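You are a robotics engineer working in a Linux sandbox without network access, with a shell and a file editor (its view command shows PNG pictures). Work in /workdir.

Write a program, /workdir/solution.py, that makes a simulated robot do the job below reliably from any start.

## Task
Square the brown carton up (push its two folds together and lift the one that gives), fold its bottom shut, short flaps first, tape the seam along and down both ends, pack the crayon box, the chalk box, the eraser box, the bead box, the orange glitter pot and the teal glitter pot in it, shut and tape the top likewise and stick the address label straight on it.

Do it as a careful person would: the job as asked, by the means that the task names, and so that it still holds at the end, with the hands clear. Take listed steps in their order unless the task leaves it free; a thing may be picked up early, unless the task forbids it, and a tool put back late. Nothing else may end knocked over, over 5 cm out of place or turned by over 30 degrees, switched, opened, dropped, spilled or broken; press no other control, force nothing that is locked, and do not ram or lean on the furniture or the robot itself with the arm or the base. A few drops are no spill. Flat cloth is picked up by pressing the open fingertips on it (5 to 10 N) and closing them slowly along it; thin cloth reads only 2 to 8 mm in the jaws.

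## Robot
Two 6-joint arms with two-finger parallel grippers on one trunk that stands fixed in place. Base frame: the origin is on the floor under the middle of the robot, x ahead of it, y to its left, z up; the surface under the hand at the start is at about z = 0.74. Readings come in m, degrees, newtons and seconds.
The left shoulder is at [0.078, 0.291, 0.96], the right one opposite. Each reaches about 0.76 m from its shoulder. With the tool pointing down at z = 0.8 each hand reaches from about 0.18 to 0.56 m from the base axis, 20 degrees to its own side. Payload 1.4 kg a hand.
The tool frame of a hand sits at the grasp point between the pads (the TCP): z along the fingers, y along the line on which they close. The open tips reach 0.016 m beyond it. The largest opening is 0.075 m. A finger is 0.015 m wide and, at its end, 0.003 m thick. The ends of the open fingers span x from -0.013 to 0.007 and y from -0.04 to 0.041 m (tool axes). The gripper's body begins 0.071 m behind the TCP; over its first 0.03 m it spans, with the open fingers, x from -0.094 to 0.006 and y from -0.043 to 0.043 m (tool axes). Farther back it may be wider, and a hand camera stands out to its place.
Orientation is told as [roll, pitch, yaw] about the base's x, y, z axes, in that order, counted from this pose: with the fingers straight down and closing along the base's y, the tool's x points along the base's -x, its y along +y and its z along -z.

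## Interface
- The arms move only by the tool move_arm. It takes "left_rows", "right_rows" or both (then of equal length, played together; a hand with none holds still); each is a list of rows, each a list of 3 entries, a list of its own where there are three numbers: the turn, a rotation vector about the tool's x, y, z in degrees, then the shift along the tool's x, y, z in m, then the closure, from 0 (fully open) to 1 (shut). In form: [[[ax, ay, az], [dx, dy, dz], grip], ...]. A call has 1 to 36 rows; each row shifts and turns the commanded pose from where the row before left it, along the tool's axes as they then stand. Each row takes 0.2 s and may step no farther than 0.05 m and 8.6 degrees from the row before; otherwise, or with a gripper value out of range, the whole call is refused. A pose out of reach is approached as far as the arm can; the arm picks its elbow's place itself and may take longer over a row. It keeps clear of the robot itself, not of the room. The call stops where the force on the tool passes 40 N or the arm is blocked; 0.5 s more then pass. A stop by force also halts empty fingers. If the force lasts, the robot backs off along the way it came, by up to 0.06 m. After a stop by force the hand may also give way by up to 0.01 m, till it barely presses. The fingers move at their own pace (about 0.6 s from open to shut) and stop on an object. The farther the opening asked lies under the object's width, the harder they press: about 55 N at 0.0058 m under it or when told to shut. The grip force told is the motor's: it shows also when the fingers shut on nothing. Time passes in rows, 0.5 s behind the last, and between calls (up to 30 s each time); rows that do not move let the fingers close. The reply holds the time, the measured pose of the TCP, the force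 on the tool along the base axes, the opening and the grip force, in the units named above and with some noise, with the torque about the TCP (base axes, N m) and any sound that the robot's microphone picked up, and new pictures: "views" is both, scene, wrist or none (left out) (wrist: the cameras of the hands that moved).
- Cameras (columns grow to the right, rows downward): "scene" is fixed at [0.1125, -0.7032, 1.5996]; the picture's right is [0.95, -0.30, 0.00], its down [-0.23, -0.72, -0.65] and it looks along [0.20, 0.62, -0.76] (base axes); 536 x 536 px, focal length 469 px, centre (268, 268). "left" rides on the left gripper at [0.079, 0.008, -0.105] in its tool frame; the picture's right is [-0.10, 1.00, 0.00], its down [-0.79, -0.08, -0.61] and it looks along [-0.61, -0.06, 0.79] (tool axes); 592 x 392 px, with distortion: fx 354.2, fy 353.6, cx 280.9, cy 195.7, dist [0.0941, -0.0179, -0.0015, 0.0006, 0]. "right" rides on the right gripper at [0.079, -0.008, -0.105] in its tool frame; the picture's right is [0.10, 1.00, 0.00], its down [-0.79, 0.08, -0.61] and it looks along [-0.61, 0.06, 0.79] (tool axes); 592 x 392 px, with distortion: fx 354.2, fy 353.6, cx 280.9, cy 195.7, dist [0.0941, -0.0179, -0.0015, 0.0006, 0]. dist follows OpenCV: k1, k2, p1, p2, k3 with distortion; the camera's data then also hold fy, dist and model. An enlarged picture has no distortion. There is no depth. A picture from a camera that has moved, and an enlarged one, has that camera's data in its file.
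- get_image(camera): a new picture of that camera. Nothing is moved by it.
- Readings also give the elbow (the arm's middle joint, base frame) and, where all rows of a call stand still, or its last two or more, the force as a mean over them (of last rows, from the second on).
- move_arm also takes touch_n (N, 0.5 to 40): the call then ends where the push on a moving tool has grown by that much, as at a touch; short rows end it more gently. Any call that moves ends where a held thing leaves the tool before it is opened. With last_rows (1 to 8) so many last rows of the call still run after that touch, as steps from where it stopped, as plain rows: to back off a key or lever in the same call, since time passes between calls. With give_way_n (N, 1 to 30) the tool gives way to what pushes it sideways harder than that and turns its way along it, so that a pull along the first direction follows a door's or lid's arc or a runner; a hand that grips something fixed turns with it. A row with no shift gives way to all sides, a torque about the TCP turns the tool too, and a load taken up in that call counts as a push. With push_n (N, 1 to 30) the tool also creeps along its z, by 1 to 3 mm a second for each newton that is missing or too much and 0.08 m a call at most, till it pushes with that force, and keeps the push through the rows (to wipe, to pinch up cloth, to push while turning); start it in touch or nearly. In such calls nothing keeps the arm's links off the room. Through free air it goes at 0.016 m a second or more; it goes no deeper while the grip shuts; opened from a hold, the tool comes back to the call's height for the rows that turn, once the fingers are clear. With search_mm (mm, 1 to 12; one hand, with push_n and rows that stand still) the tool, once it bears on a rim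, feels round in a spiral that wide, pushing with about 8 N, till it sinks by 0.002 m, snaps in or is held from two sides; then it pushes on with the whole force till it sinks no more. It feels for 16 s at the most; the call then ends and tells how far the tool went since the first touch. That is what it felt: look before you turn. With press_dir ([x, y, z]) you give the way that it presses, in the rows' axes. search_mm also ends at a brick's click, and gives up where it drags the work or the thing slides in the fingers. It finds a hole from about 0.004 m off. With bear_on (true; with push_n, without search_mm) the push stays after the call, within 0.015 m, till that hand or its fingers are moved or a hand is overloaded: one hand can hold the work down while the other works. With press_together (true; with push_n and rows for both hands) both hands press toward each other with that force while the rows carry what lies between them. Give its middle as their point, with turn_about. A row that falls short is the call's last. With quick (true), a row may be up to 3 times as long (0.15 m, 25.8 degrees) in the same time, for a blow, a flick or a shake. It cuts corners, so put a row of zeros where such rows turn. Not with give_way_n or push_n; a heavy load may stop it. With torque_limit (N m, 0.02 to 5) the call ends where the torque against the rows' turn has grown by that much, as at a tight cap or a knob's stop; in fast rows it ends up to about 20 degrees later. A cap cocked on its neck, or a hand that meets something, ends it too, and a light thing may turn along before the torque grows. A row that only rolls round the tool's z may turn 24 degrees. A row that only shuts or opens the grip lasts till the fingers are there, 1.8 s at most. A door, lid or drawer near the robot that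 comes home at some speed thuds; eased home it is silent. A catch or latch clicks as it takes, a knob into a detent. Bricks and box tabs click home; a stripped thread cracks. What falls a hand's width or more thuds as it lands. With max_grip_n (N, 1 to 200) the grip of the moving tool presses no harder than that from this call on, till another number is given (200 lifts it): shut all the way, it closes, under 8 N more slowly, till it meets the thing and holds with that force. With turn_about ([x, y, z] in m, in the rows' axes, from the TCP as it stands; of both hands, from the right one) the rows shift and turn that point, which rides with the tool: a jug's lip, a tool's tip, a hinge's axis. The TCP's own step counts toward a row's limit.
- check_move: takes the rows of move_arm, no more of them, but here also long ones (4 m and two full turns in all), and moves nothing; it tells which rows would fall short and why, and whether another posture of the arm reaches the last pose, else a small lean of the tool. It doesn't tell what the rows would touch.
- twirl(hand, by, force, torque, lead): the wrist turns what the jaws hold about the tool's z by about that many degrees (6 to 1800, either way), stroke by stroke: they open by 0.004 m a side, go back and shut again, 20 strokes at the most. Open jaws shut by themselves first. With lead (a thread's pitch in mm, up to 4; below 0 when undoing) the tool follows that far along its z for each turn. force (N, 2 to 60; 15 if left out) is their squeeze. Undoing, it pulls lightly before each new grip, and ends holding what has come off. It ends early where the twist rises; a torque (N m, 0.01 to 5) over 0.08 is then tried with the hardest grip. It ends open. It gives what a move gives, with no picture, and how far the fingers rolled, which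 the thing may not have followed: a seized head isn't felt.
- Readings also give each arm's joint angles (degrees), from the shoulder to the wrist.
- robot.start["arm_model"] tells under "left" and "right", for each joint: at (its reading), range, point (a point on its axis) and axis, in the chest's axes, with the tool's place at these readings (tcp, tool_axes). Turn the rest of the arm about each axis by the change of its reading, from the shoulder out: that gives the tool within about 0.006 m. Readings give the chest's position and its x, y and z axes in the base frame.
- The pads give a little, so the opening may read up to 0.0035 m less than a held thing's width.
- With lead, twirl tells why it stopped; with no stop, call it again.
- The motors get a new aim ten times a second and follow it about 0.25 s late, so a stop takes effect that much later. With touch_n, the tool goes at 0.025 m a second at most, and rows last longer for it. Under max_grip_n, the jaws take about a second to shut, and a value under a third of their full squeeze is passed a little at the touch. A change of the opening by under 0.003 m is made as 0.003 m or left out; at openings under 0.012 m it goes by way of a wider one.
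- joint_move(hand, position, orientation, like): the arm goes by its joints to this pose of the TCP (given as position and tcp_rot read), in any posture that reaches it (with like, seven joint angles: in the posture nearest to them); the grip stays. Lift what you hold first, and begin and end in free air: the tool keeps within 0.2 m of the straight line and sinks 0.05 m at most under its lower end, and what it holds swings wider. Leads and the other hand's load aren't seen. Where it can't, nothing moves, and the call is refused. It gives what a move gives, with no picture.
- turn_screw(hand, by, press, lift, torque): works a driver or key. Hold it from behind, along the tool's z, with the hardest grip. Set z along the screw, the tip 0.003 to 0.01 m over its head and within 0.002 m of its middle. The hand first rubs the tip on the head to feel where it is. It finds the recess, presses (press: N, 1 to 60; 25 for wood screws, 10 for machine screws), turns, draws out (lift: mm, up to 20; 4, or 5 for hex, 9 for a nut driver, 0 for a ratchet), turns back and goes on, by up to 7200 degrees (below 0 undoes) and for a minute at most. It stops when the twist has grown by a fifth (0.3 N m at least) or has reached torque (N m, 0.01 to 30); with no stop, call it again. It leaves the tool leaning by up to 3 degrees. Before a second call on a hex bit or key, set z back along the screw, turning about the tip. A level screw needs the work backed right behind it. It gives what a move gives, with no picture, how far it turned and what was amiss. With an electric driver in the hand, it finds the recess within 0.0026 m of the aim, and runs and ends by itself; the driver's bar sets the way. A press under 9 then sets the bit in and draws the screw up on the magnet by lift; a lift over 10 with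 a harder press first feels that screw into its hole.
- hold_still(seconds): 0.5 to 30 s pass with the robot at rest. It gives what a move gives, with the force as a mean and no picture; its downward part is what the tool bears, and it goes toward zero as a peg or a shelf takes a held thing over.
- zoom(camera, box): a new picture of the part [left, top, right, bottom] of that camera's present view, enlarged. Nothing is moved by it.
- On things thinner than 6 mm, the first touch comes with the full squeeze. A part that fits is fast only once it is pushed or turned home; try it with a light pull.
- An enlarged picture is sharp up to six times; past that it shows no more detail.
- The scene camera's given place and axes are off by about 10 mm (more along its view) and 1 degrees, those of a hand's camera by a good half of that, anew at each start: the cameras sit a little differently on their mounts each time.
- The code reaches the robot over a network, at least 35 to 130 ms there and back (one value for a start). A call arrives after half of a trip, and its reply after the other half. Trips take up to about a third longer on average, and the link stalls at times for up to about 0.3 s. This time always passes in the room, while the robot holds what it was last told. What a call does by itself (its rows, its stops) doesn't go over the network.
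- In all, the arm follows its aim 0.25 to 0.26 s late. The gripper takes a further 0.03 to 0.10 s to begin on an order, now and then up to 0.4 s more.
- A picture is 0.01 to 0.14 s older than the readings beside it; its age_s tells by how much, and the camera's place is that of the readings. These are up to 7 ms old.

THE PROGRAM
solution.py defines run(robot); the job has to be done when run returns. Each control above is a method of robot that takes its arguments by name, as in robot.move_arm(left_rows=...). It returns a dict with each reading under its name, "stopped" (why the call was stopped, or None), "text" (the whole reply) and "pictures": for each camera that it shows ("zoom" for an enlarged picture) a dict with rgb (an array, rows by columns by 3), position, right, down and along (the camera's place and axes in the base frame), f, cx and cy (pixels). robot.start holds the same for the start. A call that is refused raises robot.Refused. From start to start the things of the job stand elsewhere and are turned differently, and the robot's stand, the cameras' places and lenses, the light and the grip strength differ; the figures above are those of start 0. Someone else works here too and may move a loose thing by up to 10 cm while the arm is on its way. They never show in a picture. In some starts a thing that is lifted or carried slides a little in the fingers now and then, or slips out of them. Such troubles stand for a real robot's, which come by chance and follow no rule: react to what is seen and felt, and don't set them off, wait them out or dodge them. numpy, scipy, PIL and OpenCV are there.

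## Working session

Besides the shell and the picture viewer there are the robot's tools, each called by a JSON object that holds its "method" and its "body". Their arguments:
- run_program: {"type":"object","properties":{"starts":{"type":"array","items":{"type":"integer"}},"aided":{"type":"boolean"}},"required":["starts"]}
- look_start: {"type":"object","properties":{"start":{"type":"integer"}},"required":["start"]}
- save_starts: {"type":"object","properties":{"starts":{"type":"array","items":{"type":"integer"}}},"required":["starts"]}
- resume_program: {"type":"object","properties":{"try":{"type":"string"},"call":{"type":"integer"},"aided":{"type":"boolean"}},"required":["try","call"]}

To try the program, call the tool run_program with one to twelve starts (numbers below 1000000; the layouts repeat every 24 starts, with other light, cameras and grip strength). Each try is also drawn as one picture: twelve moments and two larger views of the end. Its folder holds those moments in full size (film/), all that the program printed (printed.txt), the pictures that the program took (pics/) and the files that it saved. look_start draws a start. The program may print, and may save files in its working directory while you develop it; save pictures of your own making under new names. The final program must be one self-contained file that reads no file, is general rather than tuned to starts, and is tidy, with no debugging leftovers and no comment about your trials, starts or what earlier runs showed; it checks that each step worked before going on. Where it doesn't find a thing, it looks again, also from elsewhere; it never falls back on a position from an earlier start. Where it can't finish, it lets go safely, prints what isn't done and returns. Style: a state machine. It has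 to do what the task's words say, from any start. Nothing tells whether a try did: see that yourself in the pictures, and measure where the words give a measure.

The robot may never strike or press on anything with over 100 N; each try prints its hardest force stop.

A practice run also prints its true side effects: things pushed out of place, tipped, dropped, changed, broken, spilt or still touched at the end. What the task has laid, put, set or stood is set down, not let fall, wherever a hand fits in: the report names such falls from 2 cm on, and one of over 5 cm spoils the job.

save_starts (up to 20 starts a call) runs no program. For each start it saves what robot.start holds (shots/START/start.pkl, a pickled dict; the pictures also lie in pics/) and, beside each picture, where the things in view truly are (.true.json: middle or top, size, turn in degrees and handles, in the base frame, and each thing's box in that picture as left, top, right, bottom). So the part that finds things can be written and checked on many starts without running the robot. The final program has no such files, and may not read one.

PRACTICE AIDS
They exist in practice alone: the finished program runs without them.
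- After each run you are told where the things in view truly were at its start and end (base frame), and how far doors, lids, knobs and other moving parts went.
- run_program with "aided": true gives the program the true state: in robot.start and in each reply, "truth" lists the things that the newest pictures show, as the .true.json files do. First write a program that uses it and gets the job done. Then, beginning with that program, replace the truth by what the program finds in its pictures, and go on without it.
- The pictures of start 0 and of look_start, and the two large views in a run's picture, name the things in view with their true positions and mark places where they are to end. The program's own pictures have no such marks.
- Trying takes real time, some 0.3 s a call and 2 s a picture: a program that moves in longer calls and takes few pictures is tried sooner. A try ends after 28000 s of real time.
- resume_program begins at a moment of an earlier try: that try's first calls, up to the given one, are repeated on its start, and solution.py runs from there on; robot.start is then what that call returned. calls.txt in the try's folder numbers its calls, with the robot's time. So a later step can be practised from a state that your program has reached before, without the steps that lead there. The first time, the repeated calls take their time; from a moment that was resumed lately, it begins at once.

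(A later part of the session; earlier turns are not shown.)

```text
truly, at the end (base frame, m): brown carton middle [0.425, -0.112, 0.787], turned 139.0 degrees; crayon box middle [0.492, -0.106, 0.757], turned 137.0 degrees; brown carton inside top [0.476, -0.054, 0.748], turned 139.0 degrees; chalk box middle [0.53, -0.062, 0.759], turned 142.0 degrees; eraser box middle [0.502, -0.117, 0.781], turned -50.0 degrees; bead box middle [0.543, -0.07, 0.786], turned 138.0 degrees; orange glitter pot middle [0.398, -0.019, 0.768], turned 96.0 degrees; teal glitter pot middle [0.723, 0.272, 0.761], turned 57.0 degrees; address label middle [0.466, -0.358, 0.815], turned -74.0 degrees; red tape gun middle [0.337, -0.446, 0.769], turned -85.0 degrees
truly, parts that move: brown carton back bottom flap turns from 90 (shut) to 0 (open) degrees: 0 at the start, -8.1 to 90.3 on the way, 90.2 at the end; brown carton back wall turns from 90 (shut) to 0 (open) degrees: 178 at the start, 51.3 to 178 on the way, 91.3 at the end; brown carton left bottom flap turns from 90 (shut) to 0 (open) degrees: 0 at the start, -0.3 to 102.3 on the way, 89.8 at the end; brown carton front bottom flap turns from 90 (shut) to 0 (open) degrees: 0 at the start, -1.7 to 90.3 on the way, 90.2 at the end; brown carton back top flap turns from 90 (shut) to 0 (open) degrees: 0 at the start, -0.3 to 1.4 on the way, 0.1 at the end; brown carton left wall turns from 90 (shut) to 0 (open) degrees: 2 at the start, 2 to 128.7 on the way, 88.7 at the end; brown carton left top flap turns from 90 (shut) to 0 (open) degrees: 0 at the start, -4.1 to 0.1 on the way, -0.4 at the end; brown carton front top flap turns from 90 (shut) to 0 (open) degrees: 0 at the start, 0 to 1.4 on the way, 1 at the end
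square: stopped in row 4 (right hand): the force on the tool passed its limit at 40 N (the readings are from
pack: the left arm cannot reach
pack: the left arm cannot reach
state centre todo 4

start 54: the program ran to its end; ended at 185 s after 127 calls; force stops 1, the hardest at 42 N; side effects: none; picture: runs/134_start54/film.png
truly, at the start (base frame, m): brown carton middle [0.4, 0.12, 0.742], turned -90.0 degrees; crayon box middle [0.315, 0.31, 0.75], turned -4.0 degrees; brown carton inside top [0.36, 0.12, 0.818], turned -90.0 degrees; chalk box middle [0.52, 0.449, 0.752], turned -116.0 degrees; eraser box middle [0.616, 0.301, 0.754], turned 153.0 degrees; bead box middle [0.433, 0.464, 0.755], turned 103.0 degrees; orange glitter pot middle [0.578, 0.014, 0.761], turned -41.0 degrees; teal glitter pot middle [0.522, 0.315, 0.761], turned 156.0 degrees; address label middle [0.375, -0.375, 0.815], turned -90.0 degrees; brown carton back bottom flap middle [0.316, -0.03, 0.751], turned to 0.0 degrees (shut 90.0, open 0.0); brown carton back wall middle [0.4, -0.03, 0.751], turned to 178.0 degrees (shut 90.0, open 0.0); brown carton front bottom flap middle [0.316, 0.12, 0.742], turned to 0.0 degrees (shut 90.0, open 0.0); brown carton left bottom flap middle [0.32, 0.15, 0.748], turned to 0.0 degrees (shut 90.0, open 0.0); brown carton left wall middle [0.4, 0.15, 0.748], turned to 2.0 degrees (shut 90.0, open 0.0); brown carton back top flap middle [0.484, -0.03, 0.751], turned to 0.0 degrees (shut 90.0, open 0.0); brown carton front top flap middle [0.484, 0.12, 0.742], turned to 0.0 degrees (shut 90.0, open 0.0)
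truly, at the end (base frame, m): brown carton middle [0.4, 0.12, 0.742], turned -90.0 degrees; crayon box middle [0.315, 0.31, 0.75], turned -4.0 degrees; brown carton inside top [0.36, 0.12, 0.818], turned -90.0 degrees; chalk box middle [0.52, 0.449, 0.752], turned -116.0 degrees; eraser box middle [0.616, 0.301, 0.754], turned 153.0 degrees; bead box middle [0.433, 0.464, 0.755], turned 103.0 degrees; orange glitter pot middle [0.578, 0.014, 0.761], turned -41.0 degrees; teal glitter pot middle [0.522, 0.315, 0.761], turned 156.0 degrees; address label middle [0.375, -0.375, 0.815], turned -90.0 degrees; brown carton left bottom flap middle [0.32, 0.15, 0.748], turned to 0.0 degrees (shut 90.0, open 0.0); brown carton left wall middle [0.4, 0.15, 0.748], turned to 2.0 degrees (shut 90.0, open 0.0); brown carton front bottom flap middle [0.316, 0.12, 0.742], turned to 0.0 degrees (shut 90.0, open 0.0); brown carton left top flap middle [0.48, 0.15, 0.748], turned to 0.0 degrees (shut 90.0, open 0.0); brown carton front top flap middle [0.484, 0.12, 0.742], turned to 0.0 degrees (shut 90.0, open 0.0); brown carton back bottom flap middle [0.316, -0.03, 0.751], turned to 0.0 degrees (shut 90.0, open 0.0); red tape gun middle [0.241, -0.35, 0.769], turned 70.0 degrees
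truly, parts that move: brown carton back bottom flap turns from 90 (shut) to 0 (open) degrees: 0 at the start, 0 to 0 on the way, 0 at the end; brown carton back wall turns from 90 (shut) to 0 (open) degrees: 178 at the start, 178 to 178 on the way, 178 at the end; brown carton front bottom flap turns from 90 (shut) to 0 (open) degrees: 0 at the start, 0 to 0 on the way, 0 at the end; brown carton left bottom flap turns from 90 (shut) to 0 (open) degrees: 0 at the start, 0 to 0 on the way, 0 at the end; brown carton left wall turns from 90 (shut) to 0 (open) degrees: 2 at the start, 2 to 2 on the way, 2 at the end; brown carton back top flap turns from 90 (shut) to 0 (open) degrees: 0 at the start, 0 to 0 on the way, 0 at the end; brown carton front top flap turns from 90 (shut) to 0 (open) degrees: 0 at the start, 0 to 0 on the way, 0 at the end; brown carton left top flap turns from 90 (shut) to 0 (open) degrees: 0 at the start, 0 to 0 on the way, 0 at the end
make_room: stopped in row 3 (left hand): the force on the tool passed its limit at 42 N (the readings are from 
letting go: 'NoneType' object has no attribute 'inverse'
letting go: 'NoneType' object has no attribute 'inverse'
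letting go: 'NoneType' object has no attribute 'inverse'
state make_room todo 11

start 56: the program ran to its end; ended at 1351 s after 710 calls; force stops 0; side effects: none; picture: runs/134_start56/film.png
truly, at the start (base frame, m): brown carton middle [0.513, 0.125, 0.742], turned -102.0 degrees; crayon box middle [0.407, 0.329, 0.75], turned -93.0 degrees; brown carton inside top [0.475, 0.133, 0.818], turned -102.0 degrees; chalk box middle [0.358, 0.453, 0.752], turned 54.0 degrees; eraser box middle [0.524, 0.337, 0.754], turned -59.0 degrees; bead box middle [0.617, 0.458, 0.755], turned -94.0 degrees; orange glitter pot middle [0.727, 0.28, 0.761], turned 168.0 degrees; teal glitter pot middle [0.449, 0.427, 0.761], turned -35.0 degrees; address label middle [0.516, -0.416, 0.815], turned -100.0 degrees; brown carton back bottom flap middle [0.4, -0.005, 0.751], turned to 0.0 degrees (shut 90.0, open 0.0); brown carton back wall middle [0.482, -0.022, 0.751], turned to 178.0 degrees (shut 90.0, open 0.0); brown carton front bottom flap middle [0.431, 0.142, 0.742], turned to 0.0 degrees (shut 90.0, open 0.0); brown carton left bottom flap middle [0.441, 0.171, 0.748], turned to 0.0 degrees (shut 90.0, open 0.0); brown carton back top flap middle [0.564, -0.04, 0.751], turned to 0.0 degrees (shut 90.0, open 0.0); brown carton left wall middle [0.52, 0.154, 0.748], turned to 2.0 degrees (shut 90.0, open 0.0); brown carton front top flap middle [0.595, 0.107, 0.742], turned to 0.0 degrees (shut 90.0, open 0.0)
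truly, at the end (base frame, m): brown carton middle [0.414, -0.107, 0.787], turned 140.0 degrees; crayon box middle [0.479, -0.097, 0.757], turned 140.0 degrees; brown carton inside top [0.464, -0.049, 0.748], turned 140.0 degrees; chalk box middle [0.526, -0.057, 0.759], turned -38.0 degrees; eraser box middle [0.493, -0.106, 0.781], turned -41.0 degrees; bead box middle [0.533, -0.061, 0.786], turned 152.0 degrees; orange glitter pot middle [0.727, 0.28, 0.761], turned 168.0 degrees; teal glitter pot middle [0.449, 0.427, 0.761], turned -35.0 degrees; address label middle [0.516, -0.416, 0.815], turned -100.0 degrees; red tape gun middle [0.317, -0.482, 0.769], turned 55.0 degrees
truly, parts that move: brown carton back bottom flap turns from 90 (shut) to 0 (open) degrees: 0 at the start, -6.3 to 90.3 on the way, 90 at the end; brown carton back wall turns from 90 (shut) to 0 (open) degrees: 178 at the start, 50.7 to 178 on the way, 92.1 at the end; brown carton front bottom flap turns from 90 (shut) to 0 (open) degrees: 0 at the start, -0.9 to 90.3 on the way, 90 at the end; brown carton left bottom flap turns from 90 (shut) to 0 (open) degrees: 0 at the start, -0.1 to 104.6 on the way, 89.7 at the end; brown carton back top flap turns from 90 (shut) to 0 (open) degrees: 0 at the start, -0.3 to 0 on the way, -0.3 at the end; brown carton left wall turns from 90 (shut) to 0 (open) degrees: 2 at the start, 2 to 129.3 on the way, 87.9 at the end; brown carton front top flap turns from 90 (shut) to 0 (open) degrees: 0 at the start, 0 to 1.4 on the way, 1.1 at the end; brown carton left top flap turns from 90 (shut) to 0 (open) degrees: 0 at the start, -5.2 to 0 on the way, -0.2 at the end
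pack: the left arm cannot reach
pack: the left arm cannot reach
pack: the left arm cannot reach
state centre todo 5

start 57: the program ran to its end; ended at 1223 s after 602 calls; force stops 1, the hardest at 40 N; side effects: mailing crayon is still touched; picture: runs/134_start57/film.png
truly, at the start (base frame, m): brown carton middle [0.471, 0.166, 0.742], turned -114.0 degrees; crayon box middle [0.312, 0.285, 0.75], turned -48.0 degrees; brown carton inside top [0.435, 0.182, 0.818], turned -114.0 degrees; chalk box middle [0.359, 0.392, 0.752], turned 163.0 degrees; eraser box middle [0.479, 0.35, 0.754], turned -1.0 degrees; bead box middle [0.451, 0.453, 0.755], turned 99.0 degrees; orange glitter pot middle [0.652, 0.13, 0.761], turned -167.0 degrees; teal glitter pot middle [0.654, 0.313, 0.761], turned -139.0 degrees; address label middle [0.345, -0.392, 0.815], turned -108.0 degrees; brown carton right bottom flap middle [0.326, 0.033, 0.744], turned to -0.0 degrees (shut 90.0, open 0.0); brown carton back bottom flap middle [0.335, 0.062, 0.751], turned to 0.0 degrees (shut 90.0, open 0.0); brown carton left bottom flap middle [0.41, 0.226, 0.748], turned to 0.0 degrees (shut 90.0, open 0.0); brown carton front bottom flap middle [0.395, 0.2, 0.742], turned to 0.0 degrees (shut 90.0, open 0.0); brown carton right wall middle [0.399, 0.001, 0.744], turned to 2.0 degrees (shut 90.0, open 0.0); brown carton back wall middle [0.411, 0.029, 0.751], turned to 178.0 degrees (shut 90.0, open 0.0); brown carton left wall middle [0.483, 0.194, 0.748], turned to 2.0 degrees (shut 90.0, open 0.0)
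truly, at the end (base frame, m): brown carton middle [0.429, -0.118, 0.787], turned 146.0 degrees; crayon box middle [0.318, 0.286, 0.75], turned -48.0 degrees; brown carton inside top [0.473, -0.055, 0.748], turned 146.0 degrees; chalk box middle [0.359, 0.392, 0.752], turned 163.0 degrees; eraser box middle [0.532, 0.418, 0.754], turned -16.0 degrees; bead box middle [0.451, 0.453, 0.755], turned 99.0 degrees; orange glitter pot middle [0.652, 0.13, 0.761], turned -167.0 degrees; teal glitter pot middle [0.455, 0.541, 0.761], turned -77.0 degrees; address label middle [0.345, -0.392, 0.815], turned -108.0 degrees; brown carton front top flap middle [0.429, -0.119, 0.871], turned to -1.4 degrees (shut 90.0, open 0.0); brown carton front bottom flap middle [0.451, -0.086, 0.742], turned to 90.1 degrees (shut 90.0, open 0.0); brown carton right wall middle [0.382, 0.007, 0.787], turned to 87.9 degrees (shut 90.0, open 0.0); brown carton right bottom flap middle [0.415, -0.013, 0.746], turned to 89.8 degrees (shut 90.0, open 0.0); brown carton right top flap middle [0.383, 0.007, 0.867], turned to 0.5 degrees (shut 90.0, open 0.0); brown carton back bottom flap middle [0.49, -0.02, 0.742], turned to 90.1 degrees (shut 90.0, open 0.0); brown carton left bottom flap middle [0.527, -0.093, 0.746], turned to 89.8 degrees (shut 90.0, open 0.0)
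truly, parts that move: brown carton right bottom flap turns from 90 (shut) to 0 (open) degrees: -0 at the start, -1.4 to 121.7 on the way, 89.8 at the end; brown carton back bottom flap turns from 90 (shut) to 0 (open) degrees: 0 at the start, -4.5 to 90.3 on the way, 90.1 at the end; brown carton left bottom flap turns from 90 (shut) to 0 (open) degrees: 0 at the start, -0.1 to 107.3 on the way, 89.8 at the end; brown carton front bottom flap turns from 90 (shut) to 0 (open) degrees: 0 at the start, -0.8 to 90.3 on the way, 90.1 at the end; brown carton right wall turns from 90 (shut) to 0 (open) degrees: 2 at the start, 2 to 128.5 on the way, 87.9 at the end; brown carton back wall turns from 90 (shut) to 0 (open) degrees: 178 at the start, 51.5 to 178 on the way, 92.1 at the end; brown carton left wall turns from 90 (shut) to 0 (open) degrees: 2 at the start, 2 to 128.5 on the way, 87.9 at the end; brown carton back top flap turns from 90 (shut) to 0 (open) degrees: 0 at the start, -0.6 to 2.3 on the way, 0.8 at the end
fold: the left flap is not between the jaws
pack: stopped in row 2 (left hand): the force on the tool passed its limit at 40 N (the readings are from 
letting go: 'NoneType' object has no attribute 'inverse'
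letting go: 'NoneType' object has no attribute 'inverse'
letting go: 'NoneType' object has no attribute 'inverse'
state centre todo 9

start 59: the program ran to its end; ended at 745 s after 382 calls; force stops 0; side effects: none; picture: runs/134_start59/film.png
truly, at the start (base frame, m): brown carton middle [0.503, 0.026, 0.742], turned -91.0 degrees; crayon box middle [0.52, 0.219, 0.75], turned -169.0 degrees; brown carton inside top [0.463, 0.026, 0.818], turned -91.0 degrees; chalk box middle [0.577, 0.345, 0.752], turned 80.0 degrees; eraser box middle [0.742, 0.299, 0.754], turned -5.0 degrees; bead box middle [0.739, 0.138, 0.755], turned -77.0 degrees; orange glitter pot middle [0.4, 0.392, 0.761], turned 123.0 degrees; teal glitter pot middle [0.654, 0.186, 0.761], turned 140.0 degrees; address label middle [0.608, -0.517, 0.815], turned -61.0 degrees; brown carton back bottom flap middle [0.416, -0.123, 0.751], turned to 0.0 degrees (shut 90.0, open 0.0); brown carton front bottom flap middle [0.419, 0.027, 0.742], turned to 0.0 degrees (shut 90.0, open 0.0); brown carton left bottom flap middle [0.423, 0.057, 0.748], turned to 0.0 degrees (shut 90.0, open 0.0); brown carton back wall middle [0.5, -0.124, 0.751], turned to 178.0 degrees (shut 90.0, open 0.0); brown carton left wall middle [0.503, 0.056, 0.748], turned to 2.0 degrees (shut 90.0, open 0.0); brown carton back top flap middle [0.584, -0.126, 0.751], turned to 0.0 degrees (shut 90.0, open 0.0); brown carton front top flap middle [0.586, 0.024, 0.742], turned to 0.0 degrees (shut 90.0, open 0.0)
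truly, at the end (base frame, m): brown carton middle [0.432, -0.107, 0.861], turned -37.0 degrees; crayon box middle [0.439, 0.301, 0.75], turned -150.0 degrees; brown carton inside top [0.478, -0.045, 0.901], turned -37.0 degrees; chalk box middle [0.577, 0.345, 0.752], turned 80.0 degrees; eraser box middle [0.742, 0.299, 0.754], turned -5.0 degrees; bead box middle [0.739, 0.138, 0.755], turned -77.0 degrees; orange glitter pot middle [0.4, 0.392, 0.761], turned 123.0 degrees; teal glitter pot middle [0.654, 0.186, 0.761], turned 140.0 degrees; address label middle [0.608, -0.517, 0.815], turned -61.0 degrees; red tape gun middle [0.36, -0.609, 0.769], turned 49.0 degrees
truly, parts that move: brown carton back bottom flap turns from 90 (shut) to 0 (open) degrees: 0 at the start, -6.6 to 90.3 on the way, 90.2 at the end; brown carton front bottom flap turns from 90 (shut) to 0 (open) degrees: 0 at the start, -1.4 to 90.3 on the way, 90.2 at the end; brown carton left bottom flap turns from 90 (shut) to 0 (open) degrees: 0 at the start, 0 to 105 on the way, 89.9 at the end; brown carton back wall turns from 90 (shut) to 0 (open) degrees: 178 at the start, 49.8 to 178 on the way, 92.1 at the end; brown carton left wall turns from 90 (shut) to 0 (open) degrees: 2 at the start, 2 to 130.2 on the way, 87.9 at the end; brown carton back top flap turns from 90 (shut) to 0 (open) degrees: 0 at the start, -0.6 to 4.2 on the way, 0.4 at the end; brown carton front top flap turns from 90 (shut) to 0 (open) degrees: 0 at the start, -1.1 to 2.3 on the way, 1.4 at the end; brown carton left top flap turns from 90 (shut) to 0 (open) degrees: 0 at the start, 0 to 1.4 on the way, 0.5 at the end
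turn: the carton is not as expected
turn: the carton is not as expected
turn: the carton is not as expected
state turn todo 9

start 61: the program ran to its end; ended at 289 s after 190 calls; force stops 0; side effects: none; picture: runs/134_start61/film.png
truly, at the start (base frame, m): brown carton middle [0.331, 0.075, 0.742], turned -94.0 degrees; crayon box middle [0.349, 0.303, 0.75], turned 105.0 degrees; brown carton inside top [0.291, 0.078, 0.818], turned -94.0 degrees; chalk box middle [0.313, 0.417, 0.752], turned -86.0 degrees; eraser box middle [0.564, 0.011, 0.754], turned -62.0 degrees; bead box middle [0.547, 0.367, 0.755], turned 167.0 degrees; orange glitter pot middle [0.501, 0.132, 0.761], turned 25.0 degrees; teal glitter pot middle [0.561, 0.277, 0.761], turned 93.0 degrees; address label middle [0.401, -0.456, 0.815], turned -65.0 degrees; brown carton back bottom flap middle [0.236, -0.068, 0.751], turned to 0.0 degrees (shut 90.0, open 0.0); brown carton back wall middle [0.319, -0.074, 0.751], turned to 178.0 degrees (shut 90.0, open 0.0); brown carton front bottom flap middle [0.247, 0.082, 0.742], turned to 0.0 degrees (shut 90.0, open 0.0); brown carton left bottom flap middle [0.253, 0.111, 0.748], turned to 0.0 degrees (shut 90.0, open 0.0); brown carton left wall middle [0.333, 0.105, 0.748], turned to 2.0 degrees (shut 90.0, open 0.0); brown carton back top flap middle [0.403, -0.081, 0.751], turned to 0.0 degrees (shut 90.0, open 0.0); brown carton front top flap middle [0.414, 0.069, 0.742], turned to 0.0 degrees (shut 90.0, open 0.0)
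truly, at the end (base frame, m): brown carton middle [0.331, 0.075, 0.742], turned -94.0 degrees; crayon box middle [0.349, 0.303, 0.75], turned 105.0 degrees; brown carton inside top [0.291, 0.078, 0.818], turned -94.0 degrees; chalk box middle [0.313, 0.417, 0.752], turned -86.0 degrees; eraser box middle [0.564, 0.011, 0.754], turned -62.0 degrees; bead box middle [0.547, 0.367, 0.755], turned 167.0 degrees; orange glitter pot middle [0.501, 0.132, 0.761], turned 25.0 degrees; teal glitter pot middle [0.561, 0.277, 0.761], turned 93.0 degrees; address label middle [0.401, -0.456, 0.815], turned -65.0 degrees; red tape gun middle [0.245, -0.575, 0.769], turned 19.0 degrees; label feeder middle [0.425, -0.445, 0.777], turned -65.0 degrees
truly, parts that move: brown carton back bottom flap turns from 90 (shut) to 0 (open) degrees: 0 at the start, 0 to 0 on the way, 0 at the end; brown carton back wall turns from 90 (shut) to 0 (open) degrees: 178 at the start, 178 to 178 on the way, 178 at the end; brown carton front bottom flap turns from 90 (shut) to 0 (open) degrees: 0 at the start, 0 to 0 on the way, 0 at the end; brown carton left bottom flap turns from 90 (shut) to 0 (open) degrees: 0 at the start, 0 to 0 on the way, 0 at the end; brown carton left wall turns from 90 (shut) to 0 (open) degrees: 2 at the start, 2 to 2 on the way, 2 at the end; brown carton back top flap turns from 90 (shut) to 0 (open) degrees: 0 at the start, 0 to 0 on the way, 0 at the end; brown carton front top flap turns from 90 (shut) to 0 (open) degrees: 0 at the start, 0 to 0 on the way, 0 at the end; brown carton left top flap turns from 90 (shut) to 0 (open) degrees: 0 at the start, 0 to 0 on the way, 0 at the end
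loop ('make_room', 11)
state make_room todo 11

start 65: the program ran to its end; ended at 912 s after 463 calls; force stops 0; side effects: none; picture: runs/134_start65/film.png
truly, at the start (base frame, m): brown carton middle [0.477, 0.149, 0.742], turned -80.0 degrees; crayon box middle [0.633, 0.484, 0.75], turned -71.0 degrees; brown carton inside top [0.438, 0.142, 0.818], turned -80.0 degrees; chalk box middle [0.479, 0.43, 0.752], turned 157.0 degrees; eraser box middle [0.731, 0.28, 0.754], turned -61.0 degrees; bead box middle [0.498, 0.554, 0.755], turned 47.0 degrees; orange glitter pot middle [0.759, 0.502, 0.761], turned -142.0 degrees; teal glitter pot middle [0.58, 0.362, 0.761], turned -72.0 degrees; address label middle [0.518, -0.378, 0.815], turned -65.0 degrees; brown carton back bottom flap middle [0.422, -0.014, 0.751], turned to 0.0 degrees (shut 90.0, open 0.0); brown carton right bottom flap middle [0.431, -0.043, 0.744], turned to -0.0 degrees (shut 90.0, open 0.0); brown carton front bottom flap middle [0.395, 0.134, 0.742], turned to 0.0 degrees (shut 90.0, open 0.0); brown carton left bottom flap middle [0.393, 0.164, 0.748], turned to 0.0 degrees (shut 90.0, open 0.0); brown carton back wall middle [0.504, 0.001, 0.751], turned to 178.0 degrees (shut 90.0, open 0.0); brown carton left wall middle [0.472, 0.178, 0.748], turned to 2.0 degrees (shut 90.0, open 0.0); brown carton back top flap middle [0.587, 0.016, 0.751], turned to 0.0 degrees (shut 90.0, open 0.0)
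truly, at the end (base frame, m): brown carton middle [0.425, -0.104, 0.787], turned 140.0 degrees; crayon box middle [0.663, 0.544, 0.75], turned -87.0 degrees; brown carton inside top [0.475, -0.046, 0.748], turned 140.0 degrees; chalk box middle [0.479, 0.43, 0.752], turned 157.0 degrees; eraser box middle [0.731, 0.28, 0.754], turned -61.0 degrees; bead box middle [0.498, 0.554, 0.755], turned 47.0 degrees; orange glitter pot middle [0.759, 0.502, 0.761], turned -142.0 degrees; teal glitter pot middle [0.432, 0.383, 0.761], turned -30.0 degrees; address label middle [0.518, -0.378, 0.815], turned -65.0 degrees; red tape gun middle [0.423, -0.563, 0.769], turned 44.0 degrees
truly, parts that move: brown carton back bottom flap turns from 90 (shut) to 0 (open) degrees: 0 at the start, -7.8 to 90.3 on the way, 90.1 at the end; brown carton right bottom flap turns from 90 (shut) to 0 (open) degrees: -0 at the start, -1.8 to 113.9 on the way, 89.8 at the end; brown carton front bottom flap turns from 90 (shut) to 0 (open) degrees: 0 at the start, -0.5 to 90.3 on the way, 90.1 at the end; brown carton left bottom flap turns from 90 (shut) to 0 (open) degrees: 0 at the start, 0 to 104.8 on the way, 89.8 at the end; brown carton back wall turns from 90 (shut) to 0 (open) degrees: 178 at the start, 48.4 to 178 on the way, 92.2 at the end; brown carton left wall turns from 90 (shut) to 0 (open) degrees: 2 at the start, 2 to 131.6 on the way, 87.8 at the end; brown carton back top flap turns from 90 (shut) to 0 (open) degrees: 0 at the start, -0.1 to 2 on the way, 0.1 at the end; brown carton left top flap turns from 90 (shut) to 0 (open) degrees: 0 at the start, -4.5 to 1.8 on the way, 0.2 at the end
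turn: the carton is not as expected
pack: the crayon box is not held
pack: the left arm cannot reach
state centre todo 9

start 67: the program ran to its end; ended at 987 s after 510 calls; force stops 1, the hardest at 40 N; side effects: none; picture: runs/134_start67/film.png
truly, at the start (base frame, m): brown carton middle [0.299, 0.06, 0.742], turned -102.0 degrees; crayon box middle [0.571, 0.185, 0.75], turned -163.0 degrees; brown carton inside top [0.26, 0.068, 0.818], turned -102.0 degrees; chalk box middle [0.303, 0.452, 0.752], turned 83.0 degrees; eraser box middle [0.232, 0.358, 0.754], turned -86.0 degrees; bead box middle [0.559, 0.298, 0.755], turned -127.0 degrees; orange glitter pot middle [0.32, 0.214, 0.761], turned -156.0 degrees; teal glitter pot middle [0.424, 0.188, 0.761], turned -176.0 degrees; address label middle [0.435, -0.432, 0.815], turned -104.0 degrees; brown carton back wall middle [0.269, -0.087, 0.751], turned to 178.0 degrees (shut 90.0, open 0.0); brown carton left wall middle [0.305, 0.09, 0.748], turned to 2.0 degrees (shut 90.0, open 0.0); brown carton front bottom flap middle [0.217, 0.077, 0.742], turned to 0.0 degrees (shut 90.0, open 0.0); brown carton back bottom flap middle [0.187, -0.07, 0.751], turned to 0.0 degrees (shut 90.0, open 0.0); brown carton left bottom flap middle [0.227, 0.106, 0.748], turned to 0.0 degrees (shut 90.0, open 0.0); brown carton front top flap middle [0.381, 0.043, 0.742], turned to 0.0 degrees (shut 90.0, open 0.0); brown carton back top flap middle [0.351, -0.104, 0.751], turned to 0.0 degrees (shut 90.0, open 0.0)
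truly, at the end (base frame, m): brown carton middle [0.426, -0.126, 0.861], turned -36.0 degrees; crayon box middle [0.488, 0.36, 0.75], turned -143.0 degrees; brown carton inside top [0.472, -0.065, 0.901], turned -36.0 degrees; chalk box middle [0.303, 0.452, 0.752], turned 83.0 degrees; eraser box middle [0.232, 0.358, 0.754], turned -86.0 degrees; bead box middle [0.559, 0.298, 0.755], turned -127.0 degrees; orange glitter pot middle [0.304, 0.241, 0.761], turned 161.0 degrees; teal glitter pot middle [0.408, 0.321, 0.761], turned -173.0 degrees; address label middle [0.435, -0.432, 0.815], turned -104.0 degrees; red tape gun middle [0.208, -0.558, 0.769], turned 20.0 degrees; label feeder middle [0.46, -0.438, 0.777], turned -104.0 degrees
truly, parts that move: brown carton back wall turns from 90 (shut) to 0 (open) degrees: 178 at the start, 51.9 to 178 on the way, 92.4 at the end; brown carton left wall turns from 90 (shut) to 0 (open) degrees: 2 at the start, 2 to 128.1 on the way, 87.6 at the end; brown carton front bottom flap turns from 90 (shut) to 0 (open) degrees: 0 at the start, -1.2 to 90.3 on the way, 90.2 at the end; brown carton back bottom flap turns from 90 (shut) to 0 (open) degrees: 0 at the start, -5.7 to 90.3 on the way, 90.2 at the end; brown carton left bottom flap turns from 90 (shut) to 0 (open) degrees: 0 at the start, -0.2 to 105.2 on the way, 89.9 at the end; brown carton front top flap turns from 90 (shut) to 0 (open) degrees: 0 at the start, 0 to 1 on the way, 0.9 at the end; brown carton back top flap turns from 90 (shut) to 0 (open) degrees: 0 at the start, -0.2 to 1.3 on the way, 0.4 at the end; brown carton left top flap turns from 90 (shut) to 0 (open) degrees: 0 at the start, 0 to 1.4 on the way, 0.6 at the end
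square: stopped in row 8 (right hand): the force on the tool passed its limit at 40 N (the readings are from
fold: the left flap is not between the jaws
fold: the left flap is not between the jaws
state review todo 10

start 69: the program ran to its end; ended at 354 s after 201 calls; force stops 0; side effects: mailing gun on the floor; picture: runs/134_start69/film.png
truly, at the start (base frame, m): brown carton middle [0.468, 0.076, 0.742], turned -69.0 degrees; crayon box middle [0.48, 0.329, 0.75], turned -127.0 degrees; brown carton inside top [0.431, 0.062, 0.818], turned -69.0 degrees; chalk box middle [0.35, 0.299, 0.752], turned 71.0 degrees; eraser box middle [0.38, 0.424, 0.754], turned -1.0 degrees; bead box middle [0.481, 0.427, 0.755], turned -170.0 degrees; orange glitter pot middle [0.632, 0.346, 0.761], turned 46.0 degrees; teal glitter pot middle [0.661, 0.439, 0.761], turned -41.0 degrees; address label middle [0.44, -0.421, 0.815], turned -94.0 degrees; brown carton front bottom flap middle [0.39, 0.046, 0.742], turned to 0.0 degrees (shut 90.0, open 0.0); brown carton left bottom flap middle [0.382, 0.075, 0.748], turned to 0.0 degrees (shut 90.0, open 0.0); brown carton back bottom flap middle [0.443, -0.094, 0.751], turned to 0.0 degrees (shut 90.0, open 0.0); brown carton right bottom flap middle [0.458, -0.121, 0.744], turned to -0.0 degrees (shut 90.0, open 0.0); brown carton left wall middle [0.457, 0.104, 0.748], turned to 2.0 degrees (shut 90.0, open 0.0); brown carton back wall middle [0.522, -0.064, 0.751], turned to 178.0 degrees (shut 90.0, open 0.0); brown carton left top flap middle [0.532, 0.133, 0.748], turned to 0.0 degrees (shut 90.0, open 0.0)
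truly, at the end (base frame, m): brown carton middle [0.468, 0.076, 0.742], turned -69.0 degrees; crayon box middle [0.48, 0.329, 0.75], turned -127.0 degrees; brown carton inside top [0.431, 0.062, 0.818], turned -69.0 degrees; chalk box middle [0.35, 0.299, 0.752], turned 71.0 degrees; eraser box middle [0.38, 0.424, 0.754], turned -1.0 degrees; bead box middle [0.481, 0.427, 0.755], turned -170.0 degrees; orange glitter pot middle [0.632, 0.346, 0.761], turned 46.0 degrees; teal glitter pot middle [0.661, 0.439, 0.761], turned -41.0 degrees; address label middle [0.44, -0.421, 0.815], turned -94.0 degrees; label feeder middle [0.466, -0.423, 0.777], turned -94.0 degrees
truly, parts that move: brown carton front bottom flap turns from 90 (shut) to 0 (open) degrees: 0 at the start, 0 to 0 on the way, 0 at the end; brown carton left bottom flap turns from 90 (shut) to 0 (open) degrees: 0 at the start, 0 to 0 on the way, 0 at the end; brown carton back bottom flap turns from 90 (shut) to 0 (open) degrees: 0 at the start, 0 to 0 on the way, 0 at the end; brown carton right bottom flap turns from 90 (shut) to 0 (open) degrees: -0 at the start, -0 to -0 on the way, -0 at the end; brown carton left wall turns from 90 (shut) to 0 (open) degrees: 2 at the start, 2 to 2 on the way, 2 at the end; brown carton back wall turns from 90 (shut) to 0 (open) degrees: 178 at the start, 178 to 178 on the way, 178 at the end; brown carton left top flap turns from 90 (shut) to 0 (open) degrees: 0 at the start, 0 to 0 on the way, 0 at the end; brown carton front top flap turns from 90 (shut) to 0 (open) degrees: 0 at the start, 0 to 0 on the way, 0 at the end
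shift_gun: the gun is not to be seen
shift_gun: the gun is not to be seen
shift_gun: the gun is not to be seen
state shift_gun todo 11
```

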